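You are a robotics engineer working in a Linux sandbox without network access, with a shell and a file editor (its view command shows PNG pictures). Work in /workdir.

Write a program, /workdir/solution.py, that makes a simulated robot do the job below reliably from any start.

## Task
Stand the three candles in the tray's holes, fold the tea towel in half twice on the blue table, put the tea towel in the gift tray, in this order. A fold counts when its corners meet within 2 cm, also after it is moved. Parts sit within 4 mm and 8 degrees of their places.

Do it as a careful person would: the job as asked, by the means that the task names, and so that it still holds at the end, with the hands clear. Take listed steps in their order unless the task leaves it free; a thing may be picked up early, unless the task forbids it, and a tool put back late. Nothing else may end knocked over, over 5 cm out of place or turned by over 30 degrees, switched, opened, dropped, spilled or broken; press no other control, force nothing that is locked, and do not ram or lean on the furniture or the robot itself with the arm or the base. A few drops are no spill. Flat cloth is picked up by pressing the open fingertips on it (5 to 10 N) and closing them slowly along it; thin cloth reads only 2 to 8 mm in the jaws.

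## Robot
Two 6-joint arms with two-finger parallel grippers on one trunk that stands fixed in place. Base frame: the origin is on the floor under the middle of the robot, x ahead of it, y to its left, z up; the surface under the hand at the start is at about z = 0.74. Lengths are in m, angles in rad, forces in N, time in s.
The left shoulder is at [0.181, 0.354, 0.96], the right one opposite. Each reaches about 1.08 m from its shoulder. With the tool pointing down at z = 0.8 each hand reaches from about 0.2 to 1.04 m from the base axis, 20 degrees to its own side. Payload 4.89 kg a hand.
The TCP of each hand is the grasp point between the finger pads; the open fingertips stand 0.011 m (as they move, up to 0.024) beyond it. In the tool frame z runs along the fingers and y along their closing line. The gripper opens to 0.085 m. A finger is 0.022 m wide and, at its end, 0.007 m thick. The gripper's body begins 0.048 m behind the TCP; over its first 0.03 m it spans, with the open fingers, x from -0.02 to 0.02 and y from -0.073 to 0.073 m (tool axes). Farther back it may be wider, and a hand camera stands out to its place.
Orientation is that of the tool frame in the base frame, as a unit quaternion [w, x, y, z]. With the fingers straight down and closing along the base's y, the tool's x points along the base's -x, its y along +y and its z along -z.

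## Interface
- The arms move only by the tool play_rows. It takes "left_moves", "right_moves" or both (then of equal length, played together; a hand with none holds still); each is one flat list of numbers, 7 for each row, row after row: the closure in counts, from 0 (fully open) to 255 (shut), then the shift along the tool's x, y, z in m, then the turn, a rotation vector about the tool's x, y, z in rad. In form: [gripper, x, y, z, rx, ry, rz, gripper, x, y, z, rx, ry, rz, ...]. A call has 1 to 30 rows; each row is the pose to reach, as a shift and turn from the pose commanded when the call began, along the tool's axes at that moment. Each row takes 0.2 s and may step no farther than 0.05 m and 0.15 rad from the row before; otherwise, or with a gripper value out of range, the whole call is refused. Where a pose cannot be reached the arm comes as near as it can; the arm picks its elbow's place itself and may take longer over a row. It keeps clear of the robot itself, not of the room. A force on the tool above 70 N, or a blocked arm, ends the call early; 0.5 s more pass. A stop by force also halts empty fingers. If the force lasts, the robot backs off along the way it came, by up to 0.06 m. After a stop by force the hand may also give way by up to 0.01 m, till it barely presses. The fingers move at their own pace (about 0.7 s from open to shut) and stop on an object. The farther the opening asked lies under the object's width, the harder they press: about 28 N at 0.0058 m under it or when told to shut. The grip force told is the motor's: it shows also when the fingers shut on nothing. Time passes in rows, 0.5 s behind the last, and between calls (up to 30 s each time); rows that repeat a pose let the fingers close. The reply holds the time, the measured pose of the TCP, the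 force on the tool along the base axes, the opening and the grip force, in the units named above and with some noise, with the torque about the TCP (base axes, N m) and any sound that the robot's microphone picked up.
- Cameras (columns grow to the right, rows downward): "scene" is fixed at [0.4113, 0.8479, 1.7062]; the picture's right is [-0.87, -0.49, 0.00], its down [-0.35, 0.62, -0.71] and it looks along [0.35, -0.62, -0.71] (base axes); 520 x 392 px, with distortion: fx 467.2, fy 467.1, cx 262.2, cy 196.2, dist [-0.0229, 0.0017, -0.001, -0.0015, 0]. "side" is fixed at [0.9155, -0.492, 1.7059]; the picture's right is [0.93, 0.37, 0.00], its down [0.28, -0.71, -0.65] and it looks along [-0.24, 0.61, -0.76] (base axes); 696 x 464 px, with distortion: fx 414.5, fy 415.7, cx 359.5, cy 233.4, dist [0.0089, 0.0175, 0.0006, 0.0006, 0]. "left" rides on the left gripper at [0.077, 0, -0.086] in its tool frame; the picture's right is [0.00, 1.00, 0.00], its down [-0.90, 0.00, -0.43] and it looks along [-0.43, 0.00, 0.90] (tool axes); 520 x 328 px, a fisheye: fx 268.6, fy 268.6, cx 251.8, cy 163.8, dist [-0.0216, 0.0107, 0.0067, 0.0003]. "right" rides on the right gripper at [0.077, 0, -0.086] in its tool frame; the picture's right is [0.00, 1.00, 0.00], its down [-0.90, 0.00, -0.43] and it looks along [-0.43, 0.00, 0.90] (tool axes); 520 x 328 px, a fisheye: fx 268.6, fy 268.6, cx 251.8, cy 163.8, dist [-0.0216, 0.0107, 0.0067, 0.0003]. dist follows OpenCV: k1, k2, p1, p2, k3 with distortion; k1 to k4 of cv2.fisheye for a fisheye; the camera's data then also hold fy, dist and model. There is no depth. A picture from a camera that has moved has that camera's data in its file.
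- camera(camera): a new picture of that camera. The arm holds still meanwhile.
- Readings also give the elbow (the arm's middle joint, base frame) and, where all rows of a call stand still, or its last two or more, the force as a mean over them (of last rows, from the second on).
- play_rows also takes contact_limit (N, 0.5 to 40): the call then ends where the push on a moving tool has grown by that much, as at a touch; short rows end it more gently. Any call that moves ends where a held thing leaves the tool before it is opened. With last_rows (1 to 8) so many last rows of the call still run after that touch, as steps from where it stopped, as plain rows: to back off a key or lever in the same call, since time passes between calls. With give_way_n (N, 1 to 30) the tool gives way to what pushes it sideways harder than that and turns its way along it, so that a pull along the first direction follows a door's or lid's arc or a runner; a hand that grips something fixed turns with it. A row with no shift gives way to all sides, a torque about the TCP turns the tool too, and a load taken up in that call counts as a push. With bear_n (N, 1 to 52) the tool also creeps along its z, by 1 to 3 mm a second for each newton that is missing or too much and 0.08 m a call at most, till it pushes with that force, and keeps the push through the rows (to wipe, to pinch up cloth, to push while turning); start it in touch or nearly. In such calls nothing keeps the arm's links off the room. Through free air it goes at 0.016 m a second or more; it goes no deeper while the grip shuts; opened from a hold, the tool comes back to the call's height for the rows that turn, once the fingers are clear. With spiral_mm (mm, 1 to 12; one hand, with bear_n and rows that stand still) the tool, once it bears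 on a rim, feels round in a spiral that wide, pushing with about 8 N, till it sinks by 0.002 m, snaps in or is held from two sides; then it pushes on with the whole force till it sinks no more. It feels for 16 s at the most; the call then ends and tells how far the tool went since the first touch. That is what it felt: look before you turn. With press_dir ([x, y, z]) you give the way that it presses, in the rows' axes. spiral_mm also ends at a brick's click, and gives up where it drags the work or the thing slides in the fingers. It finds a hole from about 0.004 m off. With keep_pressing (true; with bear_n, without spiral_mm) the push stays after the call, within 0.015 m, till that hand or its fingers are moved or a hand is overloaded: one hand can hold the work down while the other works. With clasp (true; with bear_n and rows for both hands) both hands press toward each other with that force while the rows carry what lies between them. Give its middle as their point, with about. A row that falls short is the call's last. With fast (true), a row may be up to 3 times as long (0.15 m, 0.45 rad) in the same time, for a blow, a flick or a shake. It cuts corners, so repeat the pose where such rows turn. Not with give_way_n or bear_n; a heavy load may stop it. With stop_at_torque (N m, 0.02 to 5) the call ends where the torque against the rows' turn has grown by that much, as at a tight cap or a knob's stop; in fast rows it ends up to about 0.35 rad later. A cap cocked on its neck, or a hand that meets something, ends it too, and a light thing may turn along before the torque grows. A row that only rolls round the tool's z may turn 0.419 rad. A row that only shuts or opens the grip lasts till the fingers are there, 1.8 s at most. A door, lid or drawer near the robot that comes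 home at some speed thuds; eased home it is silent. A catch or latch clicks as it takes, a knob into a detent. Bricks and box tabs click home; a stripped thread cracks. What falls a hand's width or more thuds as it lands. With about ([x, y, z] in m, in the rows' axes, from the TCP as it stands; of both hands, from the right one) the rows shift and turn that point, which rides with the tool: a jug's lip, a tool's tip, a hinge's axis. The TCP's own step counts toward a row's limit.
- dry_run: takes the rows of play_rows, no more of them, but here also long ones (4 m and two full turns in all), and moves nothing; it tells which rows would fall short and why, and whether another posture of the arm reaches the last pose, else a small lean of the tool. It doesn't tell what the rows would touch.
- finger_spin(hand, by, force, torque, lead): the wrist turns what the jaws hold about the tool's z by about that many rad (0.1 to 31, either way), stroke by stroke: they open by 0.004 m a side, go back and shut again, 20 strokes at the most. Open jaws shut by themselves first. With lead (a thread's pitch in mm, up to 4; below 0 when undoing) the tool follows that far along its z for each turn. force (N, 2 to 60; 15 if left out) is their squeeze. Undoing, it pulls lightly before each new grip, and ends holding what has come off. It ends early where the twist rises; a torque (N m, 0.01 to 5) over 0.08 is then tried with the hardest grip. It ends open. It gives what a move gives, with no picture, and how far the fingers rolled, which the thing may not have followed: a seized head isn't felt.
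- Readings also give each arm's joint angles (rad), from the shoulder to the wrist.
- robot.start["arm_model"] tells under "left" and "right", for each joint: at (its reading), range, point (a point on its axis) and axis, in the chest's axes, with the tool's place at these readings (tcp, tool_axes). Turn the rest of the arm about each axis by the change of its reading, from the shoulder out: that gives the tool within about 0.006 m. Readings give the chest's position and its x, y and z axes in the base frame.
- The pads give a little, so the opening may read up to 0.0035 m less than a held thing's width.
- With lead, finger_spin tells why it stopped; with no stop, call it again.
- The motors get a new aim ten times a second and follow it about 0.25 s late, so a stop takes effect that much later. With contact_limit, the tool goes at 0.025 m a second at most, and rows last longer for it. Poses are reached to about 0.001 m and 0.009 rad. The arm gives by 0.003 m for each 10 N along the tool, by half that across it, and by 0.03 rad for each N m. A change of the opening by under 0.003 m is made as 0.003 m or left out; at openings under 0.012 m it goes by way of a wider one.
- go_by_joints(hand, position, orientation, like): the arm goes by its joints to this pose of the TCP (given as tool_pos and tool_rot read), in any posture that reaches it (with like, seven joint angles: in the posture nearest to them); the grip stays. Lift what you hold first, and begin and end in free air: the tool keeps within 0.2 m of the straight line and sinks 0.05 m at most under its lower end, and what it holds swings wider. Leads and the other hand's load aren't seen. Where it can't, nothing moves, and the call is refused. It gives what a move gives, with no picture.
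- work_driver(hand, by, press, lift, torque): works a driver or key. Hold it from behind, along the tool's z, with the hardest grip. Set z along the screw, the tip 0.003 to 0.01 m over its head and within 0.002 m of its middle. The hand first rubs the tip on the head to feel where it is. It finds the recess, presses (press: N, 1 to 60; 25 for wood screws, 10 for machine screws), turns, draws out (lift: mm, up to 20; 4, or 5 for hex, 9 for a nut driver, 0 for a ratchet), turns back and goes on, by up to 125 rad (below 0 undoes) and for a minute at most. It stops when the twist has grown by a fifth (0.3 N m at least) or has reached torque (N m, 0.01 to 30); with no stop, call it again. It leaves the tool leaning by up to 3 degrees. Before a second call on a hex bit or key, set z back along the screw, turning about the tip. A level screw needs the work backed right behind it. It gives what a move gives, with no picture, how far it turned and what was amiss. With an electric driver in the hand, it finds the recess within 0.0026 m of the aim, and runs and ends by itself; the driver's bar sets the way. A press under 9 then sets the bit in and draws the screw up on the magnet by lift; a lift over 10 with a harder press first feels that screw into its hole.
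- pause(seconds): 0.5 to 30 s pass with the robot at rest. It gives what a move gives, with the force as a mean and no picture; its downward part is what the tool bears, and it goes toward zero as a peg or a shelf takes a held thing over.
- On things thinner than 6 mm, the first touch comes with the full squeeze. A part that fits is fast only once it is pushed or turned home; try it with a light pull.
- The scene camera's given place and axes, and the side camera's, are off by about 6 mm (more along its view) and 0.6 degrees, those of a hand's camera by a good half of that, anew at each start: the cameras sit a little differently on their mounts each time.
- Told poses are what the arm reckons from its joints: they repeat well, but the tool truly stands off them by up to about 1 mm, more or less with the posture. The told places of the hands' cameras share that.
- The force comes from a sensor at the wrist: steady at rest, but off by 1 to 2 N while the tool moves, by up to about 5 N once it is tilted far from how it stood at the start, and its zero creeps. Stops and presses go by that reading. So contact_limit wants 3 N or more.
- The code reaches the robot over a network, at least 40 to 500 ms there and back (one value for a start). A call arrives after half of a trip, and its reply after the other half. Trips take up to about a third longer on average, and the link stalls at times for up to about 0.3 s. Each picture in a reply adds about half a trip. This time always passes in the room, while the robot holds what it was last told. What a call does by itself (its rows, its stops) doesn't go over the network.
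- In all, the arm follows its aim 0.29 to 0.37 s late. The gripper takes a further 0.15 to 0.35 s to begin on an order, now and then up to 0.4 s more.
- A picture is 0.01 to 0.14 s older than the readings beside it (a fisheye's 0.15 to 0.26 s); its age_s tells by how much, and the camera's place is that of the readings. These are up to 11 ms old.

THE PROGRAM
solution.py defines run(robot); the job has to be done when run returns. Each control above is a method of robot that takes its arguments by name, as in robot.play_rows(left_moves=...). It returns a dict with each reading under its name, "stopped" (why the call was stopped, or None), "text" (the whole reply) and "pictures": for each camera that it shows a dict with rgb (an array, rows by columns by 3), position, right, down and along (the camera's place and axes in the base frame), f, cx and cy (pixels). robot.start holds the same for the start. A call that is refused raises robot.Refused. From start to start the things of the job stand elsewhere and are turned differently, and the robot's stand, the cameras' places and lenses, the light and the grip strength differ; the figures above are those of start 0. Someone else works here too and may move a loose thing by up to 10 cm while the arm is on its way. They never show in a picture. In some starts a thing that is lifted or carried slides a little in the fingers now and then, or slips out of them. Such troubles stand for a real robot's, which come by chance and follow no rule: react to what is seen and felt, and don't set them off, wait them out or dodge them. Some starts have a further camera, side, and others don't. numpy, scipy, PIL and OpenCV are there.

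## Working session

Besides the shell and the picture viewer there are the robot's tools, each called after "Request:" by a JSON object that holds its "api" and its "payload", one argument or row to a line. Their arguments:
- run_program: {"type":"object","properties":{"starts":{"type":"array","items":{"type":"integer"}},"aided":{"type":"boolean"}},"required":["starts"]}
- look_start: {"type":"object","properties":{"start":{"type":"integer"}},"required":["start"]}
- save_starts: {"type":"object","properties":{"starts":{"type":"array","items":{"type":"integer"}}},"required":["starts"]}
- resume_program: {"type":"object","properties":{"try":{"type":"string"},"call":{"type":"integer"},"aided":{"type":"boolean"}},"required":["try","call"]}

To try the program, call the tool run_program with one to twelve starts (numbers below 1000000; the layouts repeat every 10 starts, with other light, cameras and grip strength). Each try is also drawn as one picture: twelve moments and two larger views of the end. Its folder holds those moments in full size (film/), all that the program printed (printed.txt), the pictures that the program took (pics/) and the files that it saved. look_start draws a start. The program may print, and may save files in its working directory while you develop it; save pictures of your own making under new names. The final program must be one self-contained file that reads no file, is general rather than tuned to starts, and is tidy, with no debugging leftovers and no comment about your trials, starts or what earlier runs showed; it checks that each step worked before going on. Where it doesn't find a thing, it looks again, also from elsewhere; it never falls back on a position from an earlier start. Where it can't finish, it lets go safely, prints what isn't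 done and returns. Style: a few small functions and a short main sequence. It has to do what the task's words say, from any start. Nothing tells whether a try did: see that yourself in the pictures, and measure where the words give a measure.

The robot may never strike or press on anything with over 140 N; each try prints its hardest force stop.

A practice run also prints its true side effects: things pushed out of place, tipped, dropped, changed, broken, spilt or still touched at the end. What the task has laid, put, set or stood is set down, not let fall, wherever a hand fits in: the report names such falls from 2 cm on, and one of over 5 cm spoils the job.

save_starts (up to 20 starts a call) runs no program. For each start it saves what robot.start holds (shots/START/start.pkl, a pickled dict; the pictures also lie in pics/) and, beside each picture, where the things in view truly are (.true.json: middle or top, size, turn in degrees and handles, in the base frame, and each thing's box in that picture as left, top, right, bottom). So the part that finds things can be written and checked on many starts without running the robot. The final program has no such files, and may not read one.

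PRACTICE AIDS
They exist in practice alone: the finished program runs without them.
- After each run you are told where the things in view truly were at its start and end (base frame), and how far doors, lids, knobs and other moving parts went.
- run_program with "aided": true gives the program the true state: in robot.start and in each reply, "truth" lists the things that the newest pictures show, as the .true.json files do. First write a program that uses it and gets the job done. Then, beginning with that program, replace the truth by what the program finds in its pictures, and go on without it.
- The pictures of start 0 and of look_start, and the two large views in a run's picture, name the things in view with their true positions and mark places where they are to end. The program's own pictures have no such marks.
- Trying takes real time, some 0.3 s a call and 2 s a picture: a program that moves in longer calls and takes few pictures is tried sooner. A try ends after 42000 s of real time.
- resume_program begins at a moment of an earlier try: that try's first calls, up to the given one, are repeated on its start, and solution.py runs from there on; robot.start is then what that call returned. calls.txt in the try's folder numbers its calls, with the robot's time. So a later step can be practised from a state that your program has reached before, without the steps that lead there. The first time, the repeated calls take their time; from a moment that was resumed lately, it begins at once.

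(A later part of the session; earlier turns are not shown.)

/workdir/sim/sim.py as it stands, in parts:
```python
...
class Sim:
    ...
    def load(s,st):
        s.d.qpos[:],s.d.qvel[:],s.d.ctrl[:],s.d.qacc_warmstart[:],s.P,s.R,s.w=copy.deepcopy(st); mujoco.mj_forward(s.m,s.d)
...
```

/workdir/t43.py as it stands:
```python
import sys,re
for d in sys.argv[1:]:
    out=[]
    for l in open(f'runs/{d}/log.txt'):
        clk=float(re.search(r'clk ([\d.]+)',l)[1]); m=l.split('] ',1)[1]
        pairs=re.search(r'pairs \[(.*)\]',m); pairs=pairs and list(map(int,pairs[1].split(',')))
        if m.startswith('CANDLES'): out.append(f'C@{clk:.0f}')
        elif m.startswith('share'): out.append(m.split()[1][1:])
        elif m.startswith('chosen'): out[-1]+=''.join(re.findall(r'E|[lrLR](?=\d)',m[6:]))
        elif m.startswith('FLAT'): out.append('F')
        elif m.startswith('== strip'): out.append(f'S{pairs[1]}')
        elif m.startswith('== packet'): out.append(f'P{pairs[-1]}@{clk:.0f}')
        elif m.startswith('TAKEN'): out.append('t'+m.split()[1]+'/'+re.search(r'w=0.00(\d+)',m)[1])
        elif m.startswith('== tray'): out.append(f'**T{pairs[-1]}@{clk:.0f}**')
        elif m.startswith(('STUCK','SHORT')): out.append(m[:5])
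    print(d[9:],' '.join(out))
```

```bash
cd /workdir && nproc && free -g && cat sim/sim.py && cat sim/s4.py | head -60; python3 t43.py $(cd runs; ls -d 030_*)
```

```text
2
               total        used        free      shared  buff/cache   available
Mem:               3           0           3           0           0           3
Swap:              0           0           0
"""My own rough model of the towel and two free-flying grippers, behind the robot's interface (dev only)."""
import mujoco, numpy as np, time, sys, os, pickle, cv2, copy
from scipy.spatial.transform import Rotation
from scipy import ndimage, spatial
L,W=0.494,0.354
import warnings; warnings.simplefilter("ignore")
def _warn(m):
    if "unstable" in m: print(m,flush=True); os._exit(1)
mujoco.set_mju_user_warning(_warn)
HANDS=('left','right')
PAR=dict(nx=19,ny=14,dt=.002,young=1e4,mu_c=.4,mu_t=.7,mu_p=1.1,mass=.05,it=40,damp=2e-4,patch=4,solver='CG',cone='elliptic',imp=3,rad=.001)
LENS={k:v for k,v in pickle.load(open('/workdir/shots/0/start.pkl','rb'))['pictures']['left'].items() if k!='rgb'}
class Refused(Exception): pass
def build(p,table,tray):
    nx,ny=p['nx'],p['ny']; X,Y=np.meshgrid(np.linspace(-L/2,L/2,nx),np.linspace(-W/2,W/2,ny),indexing='ij'); rest=np.c_[X.ravel(),Y.ravel(),0*X.ravel()]
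    idx=np.arange(nx*ny).reshape(nx,ny)
    def tris(i,j):
        a,b,c,d=idx[i,j],idx[i+1,j],idx[i+1,j+1],idx[i,j+1]
        return [(a,b,c),(a,c,d)] if (i+j)%2==0 or p.get('uni') else [(a,b,d),(b,c,d)]
    T=[t for i in range(nx-1) for j in range(ny-1) for t in tris(i,j)]
    mv=p['mass']/nx/ny; sol='solref="0.004 1" solimp="0.98 0.999 0.001"'
    bodies=''.join(f'<body name="v{k}" pos="{x} {y} 0"><inertial pos="0 0 0" mass="{mv}" diaginertia="1e-9 1e-9 1e-9"/>'+''.join(f'<joint type="slide" axis="{a}" damping="{p["damp"]}"/>' for a in('1 0 0','0 1 0','0 0 1'))+f'<geom size="{p["rad"]}" contype="2" conaffinity="0" friction="0.01" {sol}/></body>' for k,(x,y,z) in enumerate(rest))
    def flex(name,ts,inner):
        vs=sorted({v for t in ts for v in t}); at={v:k for k,v in enumerate(vs)}
        return f'<flex name="{name}" dim="2" radius="{p["rad"]}" body="{" ".join(f"v{v}" for v in vs)}" vertex="{"0 0 0 "*len(vs)}" element="{" ".join(str(at[v]) for t in ts for v in t)}">{inner}</flex>'
    fl=flex('c',T,f'<contact contype="0" conaffinity="0" selfcollide="none" internal="false"/><elasticity young="{p["young"]}" poisson="0" thickness="1e-3" elastic2d="bend"/>')
    s=p['patch']
    for i0 in range(0,nx-1,s):
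        for j0 in range(0,ny-1,s):
            fl+=flex(f'p{i0}_{j0}',[t for i in range(i0,min(i0+s,nx-1)) for j in range(j0,min(j0+s,ny-1)) for t in tris(i,j)],f'<contact contype="1" conaffinity="1" selfcollide="auto" internal="false" friction="{p["mu_c"]}" {sol}/>')
    def box(f,u,v,z,su,sv,sz,edge=False):
        x,y=f.at(u,v); s=f'<geom type="box" pos="{x} {y} {z}" size="{sv} {su} {sz}" euler="0 0 {f.yaw}" contype="0" conaffinity="6" friction="{p["mu_t"]}" {sol}/>'
        return s
    def cap(f,a,b,z,r):
        return f'<geom type="capsule" size="{r}" fromto="{" ".join(map(str,[*f.at(*a),z-r,*f.at(*b),z-r]))}" contype="0" conaffinity="1" friction="{p["mu_t"]}" {sol}/>'
    world=box(table,0,.34,.72,.64,.34,.02)+cap(table,(-.64,.004),(.64,.004),.74,.004)
    world+=box(tray,0,-.144,.7425,.118,.19,.0025)+box(tray,0,0,.7525,.115,.043,.0125)
    for u in(-.115,.115): world+=box(tray,u,-.144,.76,.003,.19,.02)+cap(tray,(u,-.334),(u,.046),.78,.003)
    for v in(-.331,.043): world+=box(tray,0,v,.76,.118,.003,.02)+cap(tray,(-.118,v),(.118,v),.78,.003)
    hands=acts=eqs=''
    for h in HANDS:
        hands+=f'<body name="{h}" gravcomp="1"><inertial pos="0 0 0" mass="1" diaginertia=".005 .005 .005"/>'+''.join(f'<joint name="{h}{k}" type="{t}" axis="{a}" damping="{dm}"/>' for k,(t,a,dm) in enumerate([('slide','1 0 0',160),('slide','0 1 0',160),('slide','0 0 1',120),('hinge','0 0 1',.8),('hinge','1 0 0',.8),('hinge','0 1 0',.8)]))
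        acts+=''.join(f'<position joint="{h}{k}" kp="{kp}"/>' for k,kp in enumerate([6666,6666,3333,33,33,33]))
        for s in(1,-1):
            hands+=f'<body name="{h}f{s}" gravcomp="1"><inertial pos="0 0 0" mass=".2" diaginertia="1e-4 1e-4 1e-4"/><joint name="{h}y{s}" type="slide" axis="0 {s} 0" damping="60" range="0 .044" solreflimit="0.004 1"/><joint name="{h}z{s}" type="slide" axis="0 0 1" damping="10"/><geom type="box" size=".011 .0035 .02" pos="0 {s*.0035} .0045" contype="4" conaffinity="1" friction="{p["mu_p"]}" {sol}/><geom type="box" size=".011 .0035 .02" pos="0 {s*.0035} .0045" contype="0" conaffinity="0"/></body>'
            acts+=f'<position joint="{h}y{s}" kp="9000" forcerange="-28 28"/>'
            eqs+=f'<joint joint1="{h}z{s}" joint2="{h}y{s}" polycoef="0 0 -6.8 0 0" {sol}/>'
        eqs+=f'<joint joint1="{h}y1" joint2="{h}y-1" {sol}/>'; hands+='</body>'
    xml=f'''<mujoco><compiler angle="radian" autolimits="true"/><option timestep="{p['dt']}" integrator="{p.get('integ','Euler')}" solver="{p['solver']}" iterations="{p['it']}" tolerance="1e-10" jacobian="sparse" cone="{p['cone']}" impratio="{p['imp']}"><flag island="disable" eulerdamp="disable"/></option><size memory="200M"/>
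<worldbody>{world}{bodies}{hands}</worldbody><deformable>{fl}</deformable><equality><flex flex="c" {sol}/>{eqs}</equality><actuator>{acts}</actuator></mujoco>'''
    return mujoco.MjModel.from_xml_string(xml),rest,np.array(T)
def texture(nu,nv):
    x,y=np.meshgrid(np.linspace(-L/2,L/2,nu),np.linspace(-W/2,W/2,nv),indexing='ij'); c=np.zeros((nu,nv,3))+(228,228,220)
    rng=np.random.default_rng(1)
    for i,a in enumerate(np.linspace(-.15,.15,5)):
        for j,b in enumerate(np.linspace(-.115,.115,4)):
            c[np.hypot(x-a-rng.uniform(-.01,.01),y-b-rng.uniform(-.008,.008))<.018]=[(220,120,150),(150,95,190),(215,175,50)][(i+j)%3]
    for s in(.021,.038): c[np.abs(L/2-np.abs(x)-s)<.0035]=(200,80,110)
    return c
TEX=texture(620,444)
class Sim:
    Refused=Refused
    def __init__(s,table,tray,**par):
        s.p={**PAR,**par}; s.table,s.tray=table,tray; s.m,s.rest,s.T=build(s.p,table,tray); s.d=mujoco.MjData(s.m); s.n=len(s.rest)
        s.q={h:3*s.n+10*k for k,h in enumerate(HANDS)}; s.a={h:8*k for k,h in enumerate(HANDS)}
        s.P={};s.R={};s.w={};s.film=[];s.every=None
        for h,y in zip(HANDS,(.5,-.4)): s.put(h,np.array([.55,y,1.04]),np.diag([-1.,1,-1]),.085)
    def eul(s,h,R):
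        e=Rotation.from_matrix(R).as_euler('ZXY'); q=s.d.qpos[s.q[h]+3:s.q[h]+6]; return q+(e-q+np.pi)%(2*np.pi)-np.pi
    def put(s,h,P,R,w):
        q=s.q[h]; s.d.qpos[q:q+10]=[*P,*s.eul(h,R),w/2,-1.7*w*w,w/2,-1.7*w*w]; s.d.ctrl[s.a[h]:s.a[h]+8]=[*s.d.qpos[q:q+6],w/2,w/2]; s.P[h],s.R[h],s.w[h]=P,R,w
    def set_cloth(s,X):
        s.d.qpos[:3*s.n]=(X-s.rest).ravel(); s.d.qvel[:]=0; mujoco.mj_forward(s.m,s.d)
    @property
    def X(s): return s.d.qpos[:3*s.n].reshape(-1,3)+s.rest
    @property
    def G(s): return s.X.reshape(s.p['nx'],s.p['ny'],3)
    def corners(s): G=s.G; return np.array([G[0,0],G[-1,0],G[-1,-1],G[0,-1]])
    def save(s): return pickle.loads(pickle.dumps((s.d.qpos,s.d.qvel,s.d.ctrl,s.d.qacc_warmstart,s.P,s.R,s.w)))
    def load(s,st):
        s.d.qpos[:],s.d.qvel[:],s.d.ctrl[:],s.d.qacc_warmstart[:],s.P,s.R,s.w=copy.deepcopy(st); mujoco.mj_forward(s.m,s.d)
    def F(s,h):
        q=s.q[h]; return -s.d.actuator_force[s.a[h]:s.a[h]+3]+s.d.qvel[q:q+3]*[160,160,120]
    def frame(s,h):
        q=s.d.qpos[s.q[h]:s.q[h]+6]; return q[:3].copy(),Rotation.from_euler('ZXY',q[3:]).as_matrix()
    def width(s,h): return 2*s.d.qpos[s.q[h]+6]
    def truth(s):
        return [dict(name='tea towel',own_corners=s.corners().tolist(),lies_open=0,top_z=round(s.X[:,2].max(),3),centre=s.X.mean(0).tolist())]
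    def read(s,stopped=None):
        r=dict(clock=s.d.time,stopped=stopped,text='ok',truth=s.truth())
        for h in HANDS:
            P,R=s.frame(h); x,y,z,w=Rotation.from_matrix(R).as_quat()
            r.update({h+'_tool_pos':P.tolist(),h+'_tool_rot':[w,x,y,z],h+'_grip_width':max(s.width(h)-.0035*(s.w[h]<s.width(h)-.001),0),h+'_grip_force':28*(s.w[h]<.001),h+'_wrist_force':s.F(h).tolist()})
        return r
    @property
    def start(s): return {**s.read(),'pictures':{}}
    def tick(s,aims,grips):
        for h,(P,R) in aims.items():
            c=s.d.ctrl[s.a[h]:s.a[h]+6]; c+=.15*(np.r_[P,s.eul(h,R)]-c)
        for h,w in grips.items():
            c=s.d.ctrl[s.a[h]+6:s.a[h]+8]; c+=np.clip((w if w>.0005 else -.006)/2-c,-.0012,.0012)
        mujoco.mj_step(s.m,s.d,round(.02/s.p['dt']))
        if s.every and round(s.d.time/.02)%round(s.every/.02)==0: s.film.append(s.d.qpos.copy())
    def play_rows(s,left_moves=None,right_moves=None,contact_limit=None,fast=False,bear_n=None):
        rows={h:np.reshape(m,(-1,7)) for h,m in (('left',left_moves),('right',right_moves)) if m is not None}
        for r in rows.values():
            assert 1<=len(r)<=30 and r[:,0].min()>=0 and r[:,0].max()<=255
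            assert np.linalg.norm(np.diff(np.vstack([[0,0,0],r[:,1:4]]),axis=0),axis=1).max()<=0.0501*(3 if fast else 1)
        P0,R0=dict(s.P),dict(s.R); stopped=None; F0={h:s.F(h) for h in rows}; Fm=dict(F0); last={h:np.zeros(6) for h in rows}; creep=dict.fromkeys(rows,0); queue=[dict(s.w)]*10
        def aims(x):
            for h in rows: s.P[h]=P0[h]+R0[h]@(x[h][:3]+[0,0,creep[h]]); s.R[h]=R0[h]@Rotation.from_rotvec(x[h][3:]).as_matrix()
            return {h:(s.P[h],s.R[h]) for h in HANDS}
        for i in range(len(r)):
            step={h:rows[h][i,1:]-last[h] for h in rows}; n=10; far=max(np.linalg.norm(v[:3]) for v in step.values())
            if contact_limit: n=max(10,int(far/.025/.02))
            w={h:.085*(1-rows[h][i,0]/255) for h in rows}
            if far<1e-5: n=max(n,int(max(abs(w[h]-s.w[h]) for h in rows)/.0024))
            shutting=any(w[h]<s.w[h]-1e-4 for h in rows); s.w.update(w)
            for k in range(n):
                queue.append(dict(s.w)); s.tick(aims({h:last[h]+step[h]*(k+1)/n for h in rows}),queue.pop(0))
                for h in rows:
                    Fm[h]=.7*Fm[h]+.3*s.F(h)
                    if contact_limit and far>0 and -(Fm[h]-F0[h])@(R0[h]@step[h][:3])/(np.linalg.norm(step[h][:3])+1e-12)>contact_limit: stopped='touch'
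                    if np.linalg.norm(Fm[h])>70: stopped='force'
                    if bear_n: creep[h]+=min(.002*.02*(bear_n+Fm[h]@R0[h][:,2]),0 if shutting else 1)
                if stopped: break
            if stopped:
                for h in rows:
                    c=s.d.ctrl[s.a[h]:s.a[h]+6]; s.P[h]=c[:3].copy(); s.R[h]=Rotation.from_euler('ZXY',c[3:]).as_matrix()
                break
            last={h:rows[h][i,1:] for h in rows}
        for k in range(38): queue.append(dict(s.w)); s.tick({h:(s.P[h],s.R[h]) for h in HANDS},queue.pop(0))
        if stopped=='touch':
            for h in rows: s.P[h]=s.frame(h)[0]
            for k in range(10): s.tick({h:(s.P[h],s.R[h]) for h in HANDS},s.w)
        return s.read(stopped)
    def pause(s,seconds):
        for k in range(int(seconds/.02)): s.tick({h:(s.P[h],s.R[h]) for h in HANDS},s.w)
        return s.read()
    def dense(s,G=None):
        G=s.G if G is None else G; nx,ny=G.shape[:2]; a,b=np.meshgrid(np.linspace(0,ny-1,444,dtype='f'),np.linspace(0,nx-1,620,dtype='f'))
        i,j=np.minimum(b.astype(int),nx-2),np.minimum(a.astype(int),ny-2); u,v=(b-i)[...,None],(a-j)[...,None]
        A,B,C,D=G[i,j],G[i+1,j],G[i+1,j+1],G[i,j+1]; even=((i+j)%2==0)[...,None]|bool(s.p.get('uni'))
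        P=np.where(even,np.where(u>v,A+u*(B-A)+v*(C-B),A+v*(D-A)+u*(C-D)),np.where(u+v<1,A+u*(B-A)+v*(D-A),C+(1-u)*(D-C)+(1-v)*(B-C)))
        N=np.cross(np.gradient(P,axis=0),np.gradient(P,axis=1)); N/=np.linalg.norm(N,axis=-1,keepdims=True)+1e-15
        return P.reshape(-1,3),(TEX*(.72+.28*np.abs(N@[.3,.2,.93]))[...,None]).reshape(-1,3)
    def ground(s,xy):
        u,v=np.moveaxis(s.table.uv(xy),-1,0); a,b=np.moveaxis(s.tray.uv(xy),-1,0); im=np.zeros(xy.shape[:-1]+(3,))+(120,95,85)
        im[(np.abs(u)<.64)&(v>0)&(v<.68)]=(85,125,165); im[(np.abs(a)<.118)&(b<.046)&(b>-.334)]=(200,175,100); im[(np.abs(a)<.113)&(np.abs(b)<.043)]=(150,40,80)
        return im
    def camera(s,camera):
        if camera not in HANDS: return dict(truth=s.truth(),pictures={})
        P,R=s.frame(camera); A=np.array([[0,1,0],[-.9028,0,-.43],[-.43,0,.9028]])@R.T; pos=P+R@[.077,0,-.086]; Ln=LENS
        y,x=np.indices((328,520)); x=(x+.5-Ln['cx'])/Ln['f']; y=(y+.5-Ln['cy'])/Ln['f']; th=np.hypot(x,y)+1e-9
        ray=np.stack([np.sin(th)*x/th,np.sin(th)*y/th,np.cos(th)],-1)@A; t=(0.74-pos[2])/np.minimum(ray[...,2],-1e-3); rgb=s.ground(pos[:2]+t[...,None]*ray[...,:2])
        pts,col=s.dense(); c=(pts-pos)@A.T; r=np.hypot(c[:,0],c[:,1])+1e-9; k=Ln['f']*np.arctan2(r,c[:,2])/r
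        splat(rgb,Ln['cx']-.5+k*c[:,0],Ln['cy']-.5+k*c[:,1],np.linalg.norm(c,axis=1),col)
        rgb=cv2.GaussianBlur(rgb,(0,0),.6).astype(np.uint8)
        return dict(truth=s.truth(),pictures={camera:{**Ln,'dist':[0,0,0,0],'fy':Ln['f'],'rgb':rgb,'position':pos,'right':A[0],'down':A[1],'along':A[2]}})
    def shot(s,middle,yaw,elev,size=(.36,.3),step=.001,qpos=None):
        """An orthographic debugging view."""
        q=s.d.qpos if qpos is None else qpos
        al=np.array([np.cos(yaw)*np.cos(elev),np.sin(yaw)*np.cos(elev),-np.sin(elev)]); ri=np.array([np.sin(yaw),-np.cos(yaw),0]); dn=np.cross(al,ri); middle=np.r_[middle,.74][:3]
        y,x=np.indices((int(size[1]/step),int(size[0]/step))); x0,y0=x.mean(),y.mean(); o=middle+step*((x-x0)[...,None]*ri+(y-y0)[...,None]*dn)
        im=s.ground((o+((o[...,2]-.74)/max(-al[2],1e-3))[...,None]*al)[...,:2])
        pts,col=s.dense((q[:3*s.n].reshape(-1,3)+s.rest).reshape(s.p['nx'],s.p['ny'],3)); pts,col=[pts],[col]
        for h in HANDS:
            a=q[s.q[h]:s.q[h]+10]; R=Rotation.from_euler('ZXY',a[3:6]).as_matrix(); g=np.mgrid[-.011:.011:23j,0:.007:8j,-.0155:.0245:41j].reshape(3,-1).T
            for sg in(1,-1): pts.append(a[:3]+((g+[0,a[6],a[7]])*[1,sg,1])@R.T); col.append(g*0+40)
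        c=np.vstack(pts)-middle; splat(im,x0+c@ri/step,y0+c@dn/step,c@al,np.vstack(col))
        return np.ascontiguousarray(im.astype(np.uint8))
def splat(im,x,y,z,col):
    x,y=np.round(x).astype(int),np.round(y).astype(int); ok=np.flatnonzero((x>=0)&(y>=0)&(x<im.shape[1])&(y<im.shape[0])); o=ok[np.argsort(-z[ok])]; im[y[o],x[o]]=col[o]
def program(run='017_start106',files=(),**par):
    """My program's functions, a simulated robot, its Arms and the scene of a saved run."""
    S={}
    for f in [f'src/{n}.py' for n in 'core view scene candles towelsee towel fold1 fold2'.split()]+['devhead.py',*files]:
        exec(compile(''.join('\n' if 'views.pkl' in l or 'pickle.dump' in l else l for l in open('/workdir/'+f)),f,'exec'),S)
    p=pickle.load(open(f'/workdir/runs/{run}/scene.pkl','rb'))
    def fr(v):
        f=S['Frame'](v['origin'],v['deep']); f.__dict__.update(v); return f
    sc=S['Scene'](fr(p['table']),fr(p['tray'])); sc.clutter=p['back']; sc.fixtures=spatial.KDTree(np.vstack([p['back'],(9,9)]))
    robot=Sim(sc.table,sc.tray,**par)
    def log(self,msg='',*hands):
        if getattr(robot,'verbose',1): print(f"[{robot.d.time:.1f}] {msg}",*(f"{h[0]}:{np.round(self.pose(h),3)} w={self.width(h):.4f} F={np.round(self.force(h),1)}" for h in hands),flush=True)
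    S['Arms'].log=log
    def arms():
        a=S['Arms'](robot); a.rest={h:S['rest_pose'](h,S['bearing'](h,sc.table.at(S['SIDE'][h]*sc.table.length/2,0))) for h in HANDS}; a.mount={h:np.zeros(3) for h in HANDS}; return a
    return S,robot,arms,sc
def grid(ims,cols,out='/workdir/pics/m.png'):
    h=max(i.shape[0] for i in ims)+2; w=max(i.shape[1] for i in ims)+2; M=np.zeros((h*((len(ims)+cols-1)//cols),w*cols,3),np.uint8)
    for k,i in enumerate(ims): M[h*(k//cols):h*(k//cols)+i.shape[0],w*(k%cols):w*(k%cols)+i.shape[1]]=i
    cv2.imwrite(out,M[...,::-1])
def label(im,t):
    cv2.putText(im,str(t),(3,12),0,0.45,(0,0,0),3); cv2.putText(im,str(t),(3,12),0,0.45,(255,255,0),1); return im
def flat(robot,frame):
    r=robot.rest; return np.c_[frame.at(r[:,0],r[:,1]+W/2),np.full(len(r),.741)]
from sim import *
S,r,mk,sc=program('013_start76',files=['exp_r2.py'],it=100); globals().update({k:v for k,v in S.items() if k[0]!='_'})
nose=Frame(table_berth(sc).at(0,0.0),sc.table.deep); p=side_pose(nose); print(p,spare_reach('left',p),nose.origin, p[:3]+axes(p)@CAMERA_MOUNT)
r.set_cloth(flat(r,Frame(sc.table.at(.3,.3),sc.table.deep))); arms=mk(); S['mom']=lambda a:0
deep_scoop(arms,nose,stages=(3,6,9,12)); print(arm_gap(arms.aim))
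120 C@144 .24l .44lr .49ELr .83ELR .85 F S105 .58ELR .80ELR .84 F S12 P15@499 t0.016/64 **T16@546** .25l .25l .43lr .86 F S9 P44@748
121 C@106 .25l .49lr .57ElR .86ELR .75ElR .71ELr .64l .42lr .61ELr .60l SHORT .62lr .56ElR .77ELr .63l .35lr .45
122 C@106 .24l .34lr .49ElR .72ELR .79ELR .44l .47lr .56ELr .83 F S23 .50ELR .86 F S18 P182@571 .22l .37lr .51ElR .62
123 C@139 .25l .34lr .59ElR .47l .38lr .53ELr .66ELr .64l .36lr .54ElR .76ELR .85 F S19 P65@638 .26l .39
124 C@114 .23l .37lr .59ELR .58ELr .85 F S8 P41@336 .27l .33lr .52ELr .85 F S21 P44@521 .25l .31lr .48ELr .53ELr .72
125 C@132 .22l .33lr .54ElR .70ELr .68ElR .67l .45ELR .57ELr .42l .44lr .26l .35lr .61l .30lr .43
126 C@141 .25l .34lr .51ELR .43l .32lr .64ELR .84 F S31 .51ELr .34l .29lr .37l .44lr .35l .36lr .56ELr .93 F S28
127 C@97 .23l .37lr .82 F S12 P37@237 .26l .24l .26l .35lr .66ELr .68ELR .86 F S109 .64ELR .71ELR .85 F S105 .64ELR .78 F S139 .66
128 C@132 .24l .36lr .53ELr .76ELR .90 F S7 P38@355 .25l .24l .24l .23l .22l .22l .18l .32lr .45l .31
129 C@147 .26l .51lr .61ElR .72ElR .78ELR .34l SHORT .35lr .63ELR .72ELR .74ELR .70ELR .77l .35lr .53ElR .75ELr .76
130 C@150 .23l .36lr .57ELr .83ELr .76ELR .79ELR .85 F S16 P59@459 .25l .22l .23l .24l .25l .26l .37
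131 C@94 .25l .38lr .55ElR .82 F S59 .54ELR SHORT .86ELR .43l .42lr SHORT SHORT .30r .35lr .55l .55lr .72ELr .82ELr .66ELr .59ELr .60
```

```bash
cd /workdir && grep -h "== strip" runs/030_*/log.txt | cut -c1-220; grep -h "== packet" runs/030_*/log.txt | cut -c1-220; grep -h "TAKEN" runs/02[5-9]*/log.txt runs/030*/log.txt; cat shots/0/pics/000_scene.true.json 2>/dev/null | head -c 2500
```

```text
#139 [2230s clk 341.5] == strip: [[248, -22, 0], [-244, -21, 10], [-247, 81, 2], [245, 83, 2]] open 0.64 top 0.751 pairs [102, 105, 492, 492, 500, 506]
#184 [3352s clk 461.1] == strip: [[250, 4, 1], [-242, 1, 10], [-248, 7, 1], [247, 6, 0]] open 0.51 top 0.755 pairs [4, 12, 489, 492, 495, 498]
#276 [5442s clk 706.0] == strip: [[-246, 4, 9], [244, 2, 1], [250, 4, 0], [-247, 6, 0]] open 0.51 top 0.755 pairs [6, 9, 490, 491, 496, 497]
#179 [3535s clk 421.2] == strip: [[244, 9, 0], [-246, 25, 2], [-245, 2, 5], [242, 4, 0]] open 0.5 top 0.757 pairs [5, 23, 487, 489, 489, 490]
#223 [4302s clk 523.0] == strip: [[253, 5, 1], [-240, 1, 0], [-252, 15, 1], [243, 8, 0]] open 0.5 top 0.758 pairs [10, 18, 483, 493, 495, 505]
#224 [5099s clk 601.0] == strip: [[-245, 2, 0], [244, 4, 4], [246, 10, 0], [-245, 21, 0]] open 0.49 top 0.758 pairs [7, 19, 489, 490, 491, 492]
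#128 [2129s clk 294.2] == strip: [[249, 10, 0], [-244, 6, 0], [-247, 2, 1], [250, 2, 2]] open 0.52 top 0.753 pairs [4, 8, 493, 493, 496, 496]
#202 [3964s clk 483.6] == strip: [[-245, 6, 1], [246, 8, 0], [250, 3, 3], [-234, 3, 18]] open 0.5 top 0.759 pairs [7, 21, 480, 483, 491, 494]
#164 [3020s clk 397.5] == strip: [[-255, 29, 0], [235, 0, 2], [257, 21, 5], [-234, 6, 0]] open 0.5 top 0.763 pairs [31, 31, 469, 490, 492, 512]
#281 [6159s clk 727.0] == strip: [[250, 9, 2], [-239, 7, 12], [-254, 26, 0], [237, 7, 0]] open 0.51 top 0.758 pairs [14, 28, 475, 489, 491, 505]
#95 [1105s clk 202.3] == strip: [[249, 7, 0], [-242, 10, 0], [-250, 2, 4], [242, 3, 4]] open 0.51 top 0.756 pairs [9, 12, 484, 491, 492, 499]
#205 [4222s clk 501.3] == strip: [[-249, 103, 12], [242, 103, 10], [245, -1, 2], [-245, -6, 4]] open 0.65 top 0.753 pairs [104, 109, 490, 491, 499, 505]
#250 [5146s clk 606.1] == strip: [[-246, 100, 11], [238, 104, 9], [246, 0, 0], [-244, -4, 1]] open 0.65 top 0.752 pairs [104, 105, 484, 490, 494, 502]
#282 [5755s clk 677.9] == strip: [[-252, 5, 9], [231, 44, 0], [264, 129, 0], [-224, 141, 2]] open 0.65 top 0.769 pairs [90, 139, 465, 485, 488, 531]
#137 [2230s clk 319.5] == strip: [[248, 7, 0], [-246, 8, 0], [-246, 4, 6], [245, 1, 2]] open 0.51 top 0.754 pairs [7, 7, 491, 491, 494, 494]
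#175 [2975s clk 414.1] == strip: [[246, 7, 0], [-249, 20, 3], [-248, 4, 4], [246, 3, 6]] open 0.49 top 0.759 pairs [7, 16, 493, 493, 495, 495]
#103 [1700s clk 247.6] == strip: [[247, 1, 0], [-242, 1, 0], [-237, 32, 0], [251, 60, 2]] open 0.53 top 0.759 pairs [31, 59, 485, 489, 489, 497]
#200 [3726s clk 498.8] == packet: [[68, 43, 0], [65, 47, 14], [62, 39, 3], [70, 42, 2]] open 0.26 top 0.765 pairs [3, 8, 9, 14, 14, 15]
#292 [5818s clk 747.5] == packet: [[95, 48, 6], [51, 44, 2], [62, 44, 0], [81, 31, 0]] open 0.24 top 0.775 pairs [11, 23, 23, 33, 34, 44]
#239 [4789s clk 570.8] == packet: [[92, 35, 0], [74, 32, 4], [-55, -42, -47], [-71, -35, -42]] open 0.24 top 0.774 pairs [18, 19, 157, 166, 172, 182]
#240 [5412s clk 638.0] == packet: [[111, 67, 0], [59, 30, 0], [83, 32, 4], [60, 28, 7]] open 0.26 top 0.772 pairs [7, 24, 24, 45, 64, 65]
#144 [2583s clk 336.0] == packet: [[68, 26, 1], [79, 62, 1], [55, 63, 12], [58, 36, 0]] open 0.26 top 0.764 pairs [14, 26, 30, 33, 37, 41]
#218 [4334s clk 520.6] == packet: [[49, 49, 6], [46, 39, 3], [55, 41, 0], [72, 71, 19]] open 0.24 top 0.786 pairs [10, 11, 12, 34, 39, 44]
#111 [1482s clk 236.8] == packet: [[79, 27, 2], [77, 30, 3], [84, 31, 5], [47, 34, 0]] open 0.25 top 0.763 pairs [4, 7, 7, 30, 33, 37]
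#153 [2607s clk 355.0] == packet: [[52, 36, 0], [67, 26, 2], [75, 34, 6], [37, 35, 0]] open 0.25 top 0.763 pairs [12, 15, 18, 24, 31, 38]
#191 [3427s clk 458.6] == packet: [[57, 37, 1], [70, 31, 3], [106, 44, 3], [47, 39, 0]] open 0.25 top 0.772 pairs [10, 14, 25, 38, 49, 59]
#24 [376s clk 334.2] TAKEN 0.055 r:[ 0.566 -0.143  0.763 -1.569  0.004  0.911] w=0.0043 F=[ 0.2 -0.4  0.6]
#40 [643s clk 375.9] TAKEN 0.055 r:[ 0.567 -0.143  0.764 -1.571  0.     0.907] w=0.0041 F=[-1.  -0.3  1.2]
#58 [947s clk 422.5] TAKEN 0.055 r:[ 0.567 -0.142  0.765 -1.579 -0.01   0.911] w=0.0043 F=[-0.2 -0.5  1.8]
#24 [392s clk 328.0] TAKEN 0.055 r:[ 0.566 -0.143  0.764 -1.566  0.004  0.906] w=0.0043 F=[-0.1 -0.5  1.6]
#38 [847s clk 376.2] TAKEN -0.055 r:[ 0.566 -0.253  0.762 -1.575 -0.002  0.905] w=0.0069 F=[ 0.1 -0.6  0.6]
#54 [1192s clk 420.1] TAKEN 0.055 r:[ 0.566 -0.143  0.761 -1.57   0.005  0.894] w=0.0000 F=[-0.7 -0.7  0. ]
#24 [342s clk 328.2] TAKEN 0.035 r:[ 0.567 -0.162  0.764 -1.567  0.005  0.908] w=0.0043 F=[-0.  -0.5  0.8]
#47 [981s clk 400.0] TAKEN -0.030 r:[ 0.566 -0.227  0.762 -1.583 -0.009  0.901] w=0.0036 F=[-1.1 -0.2  1.1]
#24 [464s clk 329.8] TAKEN 0.019 r:[ 0.566 -0.178  0.763 -1.567  0.002  0.905] w=0.0043 F=[ 0.  -0.4  0.9]
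#47 [1098s clk 392.1] TAKEN -0.046 r:[ 0.568 -0.243  0.764 -1.564  0.008  0.912] w=0.0043 F=[-0.4 -0.4  0.8]
#24 [380s clk 329.8] TAKEN 0.045 r:[ 0.567 -0.153  0.764 -1.572 -0.002  0.906] w=0.0041 F=[-0.6 -0.6  0.2]
#212 [3855s clk 525.6] TAKEN 0.016 r:[ 0.614  0.064  0.758 -1.563  0.007  0.889] w=0.0064 F=[-5.2 -1.8 -1.3]
{"time_s": 0.0, "things": [{"name": "amber candle", "centre": [0.885, 0.536, 0.775], "size": [0.044, 0.044, 0.071], "yaw": 33.0, "tilt": 0, "foot_top_z": [0.74, 0.811], "box": [128, 317, 154, 351]}, {"name": "amber candle", "centre": [0.749, 0.362, 0.775], "size": [0.044, 0.044, 0.071], "yaw": -16.0, "tilt": 0, "foot_top_z": [0.74, 0.811], "box": [227, 285, 247, 317]}, {"name": "amber candle", "centre": [0.906, 0.397, 0.775], "size": [0.044, 0.044, 0.071], "yaw": 48.0, "tilt": 0, "foot_top_z": [0.74, 0.811], "box": [161, 268, 184, 300]}, {"name": "tea towel", "centre": [0.901, 0.202, 0.765], "corners": [[0.783, 0.162, 0.741], [0.926, 0.108, 0.741], [1.019, 0.278, 0.741], [0.897, 0.334, 0.755]], "top_z": 0.822, "own_corners": [[1.019, 0.278, 0.741], [0.942, 0.158, 0.741], [0.789, 0.153, 0.741], [0.863, 0.262, 0.792]], "lies_open": 0.23, "box": [168, 204, 270, 274]}, {"name": "blue table", "top": [0.98, 0.12, 0.74], "size": [1.28, 0.68], "yaw": -90.0}, {"name": "gift tray", "top": [0.825, -0.215, 0.745], "size": [0.224, 0.288], "yaw": -90.0}, {"name": "gift tray", "centre": [0.865, -0.215, 0.76], "size": [0.236, 0.38, 0.04], "yaw": -90.0, "tilt": 0, "foot_top_z": [0.74, 0.78], "box": [231, 112, 372, 201]}]}
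```

```bash
cd /workdir && grep -h "== slid" runs/0*/log.txt | cut -c1-150; python3 - <<'E'
import pickle,glob,numpy as np
for r in sorted(glob.glob('runs/030_*'))+sorted(glob.glob('runs/017_*')):
    try: p=pickle.load(open(r+'/scene.pkl','rb'))
    except Exception as e: print(r,e); continue
    t=p['table']; b=np.array(p['back'])
    if len(b)==0: print(r,'none'); continue
    uv=(b-t['origin'])@np.array([t['left'],t['deep']]).T
    m=(uv[:,0]>-0.2)&(uv[:,0]<0.5)
    print(r,len(b),'min v',np.round(uv[:,1].min(),3), np.round(uv[m][uv[m][:,1].argmin()],2) if m.any() else None, 'tray',np.round((p['tray']['origin']-t['origin'])@np.array([t['left'],t['deep']]).T,3), round(np.degrees(p['tray']['yaw']-t['yaw']),1))
E
sed -n 80,150p src/candles.py; cat mock4.py | head -60
```

```text
#20 [321s clk 318.6] == slid: [[95, -14, 0], [82, -20, 8], [82, -27, 6], [87, -23, 0]] open 0.26 top 0.757 pairs [7, 9, 10, 12, 16, 19]
#42 [730s clk 369.4] == slid: [[18, -7, 0], [86, -16, 15], [80, -21, -1], [71, 12, 0]] open 0.24 top 0.769 pairs [18, 34, 35, 56, 64, 70]
#64 [1203s clk 427.6] == slid: [[-7, -17, 0], [90, -17, 4], [87, -22, -3], [62, 13, 0]] open 0.25 top 0.765 pairs [9, 41, 43, 75, 94, 97]
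#20 [295s clk 318.3] == slid: [[89, -21, 0], [86, -19, 7], [86, -28, 5], [86, -24, 1]] open 0.27 top 0.755 pairs [4, 6, 8, 8, 9, 9]
#51 [1132s clk 405.1] == slid: [[-95, 0, 13], [-99, -24, -8], [-95, -25, 8], [-95, -8, 17]] open 0.26 top 0.761 pairs [9, 17, 19, 25, 30, 32]
#21 [349s clk 325.0] == slid: [[83, -17, 0], [86, -11, 6], [84, -23, 4], [76, -20, 1]] open 0.27 top 0.764 pairs [7, 8, 9, 9, 12, 14]
#37 [613s clk 367.4] == slid: [[73, -29, -2], [81, -16, 5], [75, -32, 4], [69, -31, -2]] open 0.24 top 0.764 pairs [4, 7, 9, 17, 17, 20]
#53 [901s clk 408.3] == slid: [[79, -24, 0], [89, -8, 4], [84, -24, 5], [76, -25, 1]] open 0.23 top 0.77 pairs [3, 7, 9, 17, 19, 22]
#21 [355s clk 320.0] == slid: [[87, -23, 0], [86, -18, 6], [84, -28, 5], [83, -24, 1]] open 0.25 top 0.755 pairs [4, 6, 8, 8, 8, 10]
#35 [698s clk 357.6] == slid: [[-105, -1, 7], [-114, -3, 0], [-112, -8, 3], [-106, -8, 5]] open 0.26 top 0.773 pairs [6, 6, 7, 11, 11, 12]
#49 [1156s clk 407.5] == slid: [[-149, 119, 0], [-137, 29, 0], [-139, 14, 5], [-149, 125, 1]] open 0.22 top 0.781 pairs [6, 16, 91, 97, 106, 112]
#21 [318s clk 320.5] == slid: [[71, -26, 0], [87, -17, 6], [80, -28, 4], [77, -25, 0]] open 0.25 top 0.766 pairs [6, 6, 10, 13, 14, 19]
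#44 [845s clk 382.6] == slid: [[-108, 38, 18], [-131, 52, 0], [-128, 43, 3], [-118, 35, 7]] open 0.26 top 0.774 pairs [10, 13, 15, 23, 25, 32]
#21 [418s clk 320.5] == slid: [[81, -27, -2], [83, -19, 7], [81, -28, 5], [80, -26, 0]] open 0.26 top 0.755 pairs [2, 5, 7, 9, 10, 12]
#44 [1056s clk 384.3] == slid: [[-119, 15, 7], [-136, 20, 0], [-135, 13, 2], [-130, 11, 3]] open 0.26 top 0.761 pairs [5, 7, 11, 12, 17, 19]
#21 [349s clk 322.1] == slid: [[81, -24, 0], [86, -17, 7], [83, -26, 5], [81, -23, 1]] open 0.26 top 0.754 pairs [1, 5, 6, 10, 10, 11]
#207 [3801s clk 511.6] == slid: [[87, -23, 0], [84, -20, 14], [82, -27, 4], [89, -23, 2]] open 0.26 top 0.765 pairs [3, 8, 8, 12, 13, 15]
runs/030_start120 535 min v 0.565 [0.43 0.58] tray [-0.341  0.371] -0.0
runs/030_start121 524 min v 0.58 [0.44 0.59] tray [-0.343  0.385] -0.0
runs/030_start122 518 min v 0.565 [0.43 0.57] tray [-0.344  0.371] -0.0
runs/030_start123 517 min v 0.57 [0.43 0.57] tray [-0.341  0.376] -0.0
runs/030_start124 446 min v 0.57 [0.43 0.58] tray [-0.335  0.374] 0.7
runs/030_start125 462 min v 0.575 [0.43 0.58] tray [-0.34   0.381] -0.0
runs/030_start126 578 min v 0.565 [0.43 0.57] tray [-0.341  0.371] -0.0
runs/030_start127 574 min v 0.57 [0.44 0.58] tray [-0.34   0.373] -0.0
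runs/030_start128 494 min v 0.565 [0.43 0.57] tray [-0.346  0.373] 0.0
runs/030_start129 479 min v 0.57 [0.43 0.57] tray [-0.338  0.375] -0.0
runs/030_start130 437 min v 0.565 [0.42 0.58] tray [-0.344  0.37 ] -0.0
runs/030_start131 493 min v 0.575 [0.43 0.57] tray [-0.335  0.383] -0.0
runs/017_start100 389 min v 0.57 [0.43 0.62] tray [-0.354  0.371] -0.0
runs/017_start101 472 min v 0.575 [0.43 0.58] tray [-0.344  0.381] 0.6
runs/017_start102 565 min v 0.56 [0.44 0.57] tray [-0.341  0.368] -0.0
runs/017_start103 518 min v 0.565 [0.42 0.57] tray [-0.342  0.374] 0.0
runs/017_start104 523 min v 0.565 [0.43 0.57] tray [-0.342  0.373] -0.0
runs/017_start105 653 min v 0.565 [0.42 0.57] tray [-0.342  0.373] -0.0
runs/017_start106 475 min v 0.565 [0.43 0.57] tray [-0.345  0.373] -0.0
runs/017_start107 467 min v 0.57 [0.44 0.58] tray [-0.335  0.376] -0.0
runs/017_start108 510 min v 0.565 [0.42 0.57] tray [-0.337  0.373] -0.0
runs/017_start109 440 min v 0.565 [0.43 0.58] tray [-0.341  0.371] -0.0
runs/017_start110 564 min v 0.565 [0.43 0.57] tray [-0.339  0.372] 0.0
runs/017_start111 524 min v 0.565 [0.43 0.57] tray [-0.339  0.375] 0.0
    return [arms.look(hand) for hand in targets]


def survey(arms, middle, yaw, attempt=0, distance=0.6):
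    """One view of each half of the table; from other places with each attempt."""
    left, out = VIEWPOINTS[attempt % len(VIEWPOINTS)]
    frame = Frame(middle, towards(yaw))
    targets = {hand: at_height(frame.at(left + 0.27 * SIDE[hand], out), TABLE_Z) for hand in HANDS}
    return look_at(arms, targets, distance, yaw, 0.3, 0.2)


def note_things(scene, views):
    """Updates the standing candles and the covered places of the table from these views."""
    scene.candles = []
    for view in views:
        for candle in find_candles(view, scene.table, scene.tray):
            if (np.linalg.norm(candle - view.position[:2]) < 0.65 and any(reach_pose(hand, candle, CLEAR_Z) is not None for hand in HANDS)
                    and all(np.linalg.norm(candle - known) > 0.035 for known in scene.candles)):
                scene.candles.append(candle)
    grid = table_grid(scene.table, 0.005, 0.015)
    blue = np.max([view.sample(view.blue(), at_height(grid, TABLE_Z)) for view in views], axis=0)
    scene.clutter = grid[opened(blue < 0.4, 2)]


def find_scene(arms):
    """Finds the table, the tray and the candles; None if they aren't to be seen."""
    start = [View(picture) for picture in arms.robot.start["pictures"].values()]
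    middle = np.median(table_points(start), axis=0)
    for attempt in range(len(VIEWPOINTS)):
        views = survey(arms, middle - 0.12 * unit(middle), heading(middle), attempt)
        table = find_table(views)
        trays = [tray for view in views if table and (tray := find_tray(view, table))]
        if trays:
            arms.rest = {hand: rest_pose(hand, bearing(hand, table.at(SIDE[hand] * table.length / 2, 0))) for hand in HANDS}
            scene = Scene(table, trays[-1])
            note_things(scene, views)
            back = scene.clutter[table.uv(scene.clutter)[:, 1] > table.depth - 0.15]
            scene.fixtures = spatial.KDTree(np.vstack([back, FAR_AWAY]))
            pickle.dump(dict(table=vars(scene.table), tray=vars(scene.tray), back=back), open("scene.pkl", "wb"))  # dev
            return scene
    return None


def free_spot(scene, candle, hands, reach, room, edge=0.08):
    """A place for this candle on the table, with room round it and within reach of these hands."""
    grid = table_grid(scene.table, 0.01, edge).reshape(-1, 2)
    grid = grid[~in_tray(scene.tray, grid, room)]
    far = np.max([distance_to(hand, grid) for hand in hands], axis=0)
    cost = (8 * np.maximum(far - reach, 0) + 10 * (far > reach + 0.115) + 0.5 * np.linalg.norm(grid - candle, axis=1)
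            - 25 * np.minimum(scene.room(grid, candle), room))
    return grid[cost.argmin()]


def carry_way(scene, hand, start, end):
    """The way of a candle's foot from start to end: round what lies between or, failing that, over it."""
    ways = []
    for detour in np.arange(-0.24, 0.25, 0.03):
        share = np.linspace(0, 1, int((np.linalg.norm(end - start) + 2 * abs(detour)) / 0.035) + 2)[:, None]
        way = start + share * (end - start) + detour * np.sin(np.pi * share) * across(unit(end - start))
        height = np.where(in_tray(scene.tray, way, 0.065), TRAY_RIM + 0.022, TABLE_Z + 0.022)
        height[1:-1][scene.room(way[1:-1], start) < 0.05] = TABLE_Z + 0.11
        height = np.maximum(height, ndimage.maximum_filter1d(height, 3) - 0.02)
        depth, far = scene.table.uv(way)[:, 1], distance_to(hand, way)
        astray = depth.min() < min(0.06, depth[0], depth[-1]) or far.max() > max(0.88, far[0], far[-1])
        ways.append((np.sum(height - TABLE_Z) + 9 * astray * abs(detour) / 0.03, np.column_stack([way, height])))
    return min(ways, key=lambda entry: entry[0])[1]


def holds_candle(arms, hand):
    return 0.036 < arms.width(hand) < 0.05

import sys, os, re, numpy as np
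sys.path.insert(0,'/workdir')
import mock
from mock import D, Mock
def direct(d):
    os.chdir('/workdir'); S={}; exec(open('solution.py').read(),S)
    M=[(c,tc) for t,c,tc,sc in D['maps'](d,'s0$')]; sc=D['load_scene'](d)
    os.makedirs('/tmp/mock',exist_ok=True); os.chdir('/tmp/mock')
    robot=Mock(S,M); arms=S['Arms'](robot)
    arms.rest={h:S['rest_pose'](h,S['bearing'](h,sc.table.at(S['SIDE'][h]*sc.table.length/2,0))) for h in S['HANDS']}
    arms.mount={h:np.zeros(3) for h in S['HANDS']}
    scene=S['Scene'](sc.table,sc.tray); scene.fixtures=sc.fixtures; F=S['Frame']
    l=S['find_lane'](scene,0.172,0.494,{h:S['SIDE'][h]*0.228 for h in S['HANDS']},[("right",0,-0.07)],sc.table.yaw); e=F(l.at(0,-0.18),l.deep)
    b=S['find_brink'](scene); side=S['fold_across'](arms,e,0.174,b)
    S['see_packet'](arms,scene,b,0.1); S['look_at'](arms,{"right":S['at_height'](b.at(0.04,0.04),0.74)},0.2,b.yaw,0,0.25)
    S['slide_to_brink'](arms,F(b.at(0,0.025),b.deep),b)
    S['look_at'](arms, {"right": S['at_height'](scene.tray.origin, 0.765)}, 0.26, scene.tray.yaw, 0.2, 0.25)
    S['take_packet'](arms,b,0.016); S['lay_in_tray'](arms,scene.tray,b,0.016); S['see_packet'](arms,scene,scene.tray,-0.2)
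    S['look_at'](arms,{"right":S['at_height'](scene.tray.at(0.04,-0.1),0.74)},0.2,b.yaw,0,0.25)
    f=lambda fr,w:' '.join(f"{S['leaning'](fr,0,*x)[5]:.2f}" for x in w)
    print(d,side,'bad',robot.bad,'gap',round(float(robot.gap),2),'| F',f(b,S['FOLD_WAY']),'| T',f(b,S['TAKE_WAY']),'| U',f(b,S['UP_WAY']),'| D',f(scene.tray,S['DOWN_WAY']))
for d in sys.argv[2:]:
    if sys.argv[1]=='d': direct(d)
    else:
        os.chdir('/workdir'); tags=[t for t,c,tc,sc in D['maps'](d) if re.match(r's\d+$|strip',t)]
        print(d,len(tags),end=' '); mock.mock_run(d,tags); os.system("grep -c STRIP /tmp/mock/log.txt; grep chosen /tmp/mock/log.txt | head -8 | sed 's/.*chosen//' | tr '\\n' '|'; echo")
```

```bash
cd /workdir && cat dev.py dev2.py t10.py t25.py; grep -n "FLAT" runs/030*/log.txt | cut -c1-80
```

```text
import glob, json, pickle, os, sys
for f in ("core","view","scene"):
    exec(open(f"/workdir/src/{f}.py").read())
from PIL import Image
def grid(ims, cols, out="pics/m.png"):
    h=max(i.shape[0] for i in ims); w=max(i.shape[1] for i in ims)
    W=np.zeros((h*((len(ims)+cols-1)//cols), w*cols,3),np.uint8)
    for k,i in enumerate(ims):
        i=np.clip(i,0,255).astype(np.uint8)
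        if i.ndim==2: i=np.dstack([i]*3)
        W[h*(k//cols):h*(k//cols)+i.shape[0], w*(k%cols):w*(k%cols)+i.shape[1]]=i
    Image.fromarray(W).save(out)
def logs(pat):
    return {d.split('start')[-1]: pickle.load(open(d+'/log.pkl','rb')) for d in sorted(glob.glob(f'runs/{pat}'), key=lambda d:int(d.split('start')[-1].split('_')[0])) if os.path.exists(d+'/log.pkl')}
def views(d):
    out=[]
    with open(f'runs/{d}/views.pkl' if not d.startswith('runs') else d+'/views.pkl','rb') as f:
        while True:
            try: e=pickle.load(f)
            except EOFError: return out
            e['pic']['rgb']=cv2.imdecode(e['pic']['rgb'],1); e['view']=View(e['pic'],e['shift']); p=np.r_[e['poses'][e['hand']],0][:6]; e['view'].hide_fingers(p[:3],axes(p),e['widths'][e['hand']]); out.append(e)
def true_table(es):
    t=[x for e in es for x in (e['truth'] or []) if x['name']=='blue table'][0]; d=towards(np.radians(t['yaw']+90))
    T=Frame(np.array(t['top'][:2])-0.34*d,d); T.length=1.3; T.depth=.7; return T
def label(im,t):
    im=np.ascontiguousarray(np.clip(im,0,255).astype(np.uint8)); cv2.putText(im,str(t),(3,12),0,0.45,(0,0,0),3); cv2.putText(im,str(t),(3,12),0,0.45,(255,255,0),1); return im
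exec(open("/workdir/dev.py").read()); exec(open("/workdir/src/candles.py").read()); exec(open("/workdir/src/towelsee.py").read())
def load_scene(d):
    p=pickle.load(open(f'runs/{d}/scene.pkl','rb'))
    def fr(v):
        f=Frame(v['origin'],v['deep']); f.__dict__.update(v); return f
    sc=Scene(fr(p['table']),fr(p['tray'])); sc.back=p['back']; sc.fixtures=spatial.KDTree(np.vstack([sc.back,(9,9)])); return sc
def maps(d,pat='.'):
    sc=load_scene(d); es=[e for e in views(d) if e['tag'] and re.match(pat,e['tag'])]; out=[]
    for a,b in zip(es,es[1:]):
        if a['tag']==b['tag'] and a['hand']=='left' and b['hand']=='right':
            c=Cloth(sc,[a['view'],b['view']]); t=[x for e in (a,b) for x in e['truth'] or [] if x['name']=='tea towel']
            out.append((a['tag'],c,np.array(t[-1]['own_corners']) if t else None,sc))
    return out
def draw(c,tc,sc,txt,u0=170):
    im=np.ascontiguousarray(np.clip(c.rgb,0,255).astype(np.uint8))
    if tc is not None:
        for k,p in enumerate(tc):
            q=np.unravel_index(np.linalg.norm(c.grid-p[:2],axis=-1).argmin(),c.mask.shape); cv2.circle(im,(int(q[1]),int(q[0])),4,[(255,0,0),(0,255,0),(0,0,255),(0,0,0)][k],1)
    return label(im[::-1,:u0:-1][40:],txt)
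exec(open('dev2.py').read())
# usage: tagregex cols starts...
ims=[]; cols=int(sys.argv[2])
for d in sys.argv[3:]:
    row=[]
    for t,c,tc,sc in maps(d,sys.argv[1])[:cols]:
        im=np.ascontiguousarray(np.clip(c.rgb,0,255).astype(np.uint8))
        if tc is not None:
            for k,p in enumerate(tc):
                q=np.unravel_index(np.linalg.norm(c.grid-p[:2],axis=-1).argmin(),c.mask.shape); cv2.circle(im,(int(q[1]),int(q[0])),5,[(255,0,0),(0,160,0),(0,0,255),(0,0,0)][k],2)
        r,q=np.argwhere(c.mask).mean(axis=0).astype(int); im=np.pad(im,((200,200),(200,200),(0,0)))
        im=cv2.resize(im[r+200-115:r+200+105,q+200-165:q+200+165][::-1,::-1],None,fx=0.72,fy=0.72,interpolation=cv2.INTER_AREA)
        row.append(label(im,f"{d[9:]} {t} {c.share:.2f}"))
    ims+=row+[row[0]*0]*(cols-len(row))
grid(ims,cols)
exec(open('dev2.py').read())
ims=[]
def crop(c,tc,txt):
    im=np.ascontiguousarray(np.clip(c.rgb,0,255).astype(np.uint8))
    if tc is not None:
        for k,p in enumerate(tc):
            q=np.unravel_index(np.linalg.norm(c.grid-p[:2],axis=-1).argmin(),c.mask.shape); cv2.circle(im,(int(q[1]),int(q[0])),4,[(255,0,0),(0,160,0),(0,0,255),(0,0,0)][k],1)
    r,q=np.argwhere(c.mask).mean(axis=0).astype(int); im=np.pad(im,((200,200),(200,200),(0,0)))
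    return label(im[r+200-100:r+200+100,q+200-150:q+200+150][::-1,::-1],txt)
for d in sys.argv[1:]:
    M=maps(d,'flat|strip')
    for a,b in zip(M,M[1:]):
        if a[0]=='flat' and b[0]=='strip':
            tc=b[2]; ims+=[crop(a[1],a[2],d[:3]+' '+d[9:]),crop(b[1],b[2],f"{1000*np.linalg.norm(tc[0]-tc[3]):.0f} {1000*np.linalg.norm(tc[1]-tc[2]):.0f}")]
grid(ims,6)
runs/030_start120/log.txt:58:#126 [1873s clk 304.2] FLAT True ends [array([-247.
runs/030_start120/log.txt:84:#171 [2969s clk 423.9] FLAT True ends [array([243.,
runs/030_start120/log.txt:131:#263 [5131s clk 667.7] FLAT True ends [array([236.
runs/030_start122/log.txt:85:#166 [3219s clk 386.9] FLAT True ends [array([245.,
runs/030_start122/log.txt:106:#210 [4019s clk 489.6] FLAT True ends [array([238.
runs/030_start123/log.txt:111:#211 [4767s clk 562.3] FLAT True ends [array([248.
runs/030_start124/log.txt:54:#115 [1843s clk 260.0] FLAT True ends [array([247.,
runs/030_start124/log.txt:93:#189 [3648s clk 447.4] FLAT True ends [array([241.,
runs/030_start126/log.txt:73:#151 [2723s clk 364.6] FLAT True ends [array([238.,
runs/030_start126/log.txt:144:#268 [5902s clk 691.1] FLAT True ends [array([243.
runs/030_start127/log.txt:36:#82 [858s clk 168.6] FLAT True ends [array([252., 1
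runs/030_start127/log.txt:97:#192 [3912s clk 466.6] FLAT True ends [array([-247.
runs/030_start127/log.txt:123:#237 [4841s clk 571.2] FLAT True ends [array([-241
runs/030_start127/log.txt:141:#269 [5455s clk 643.7] FLAT True ends [array([-254
runs/030_start128/log.txt:57:#124 [1885s clk 285.2] FLAT True ends [array([248.,
runs/030_start130/log.txt:77:#162 [2621s clk 377.7] FLAT True ends [array([242.,
runs/030_start131/log.txt:42:#90 [1204s clk 211.1] FLAT True ends [array([251., 
```

```bash
cd /workdir && python3 t10.py 's[0-9]+$' 8 030_start120 030_start121 030_start122 030_start129 030_start130 030_start131 && python3 -c "
from PIL import Image; print(Image.open('pics/m.png').size)"
```

```text
(1904, 948)
```

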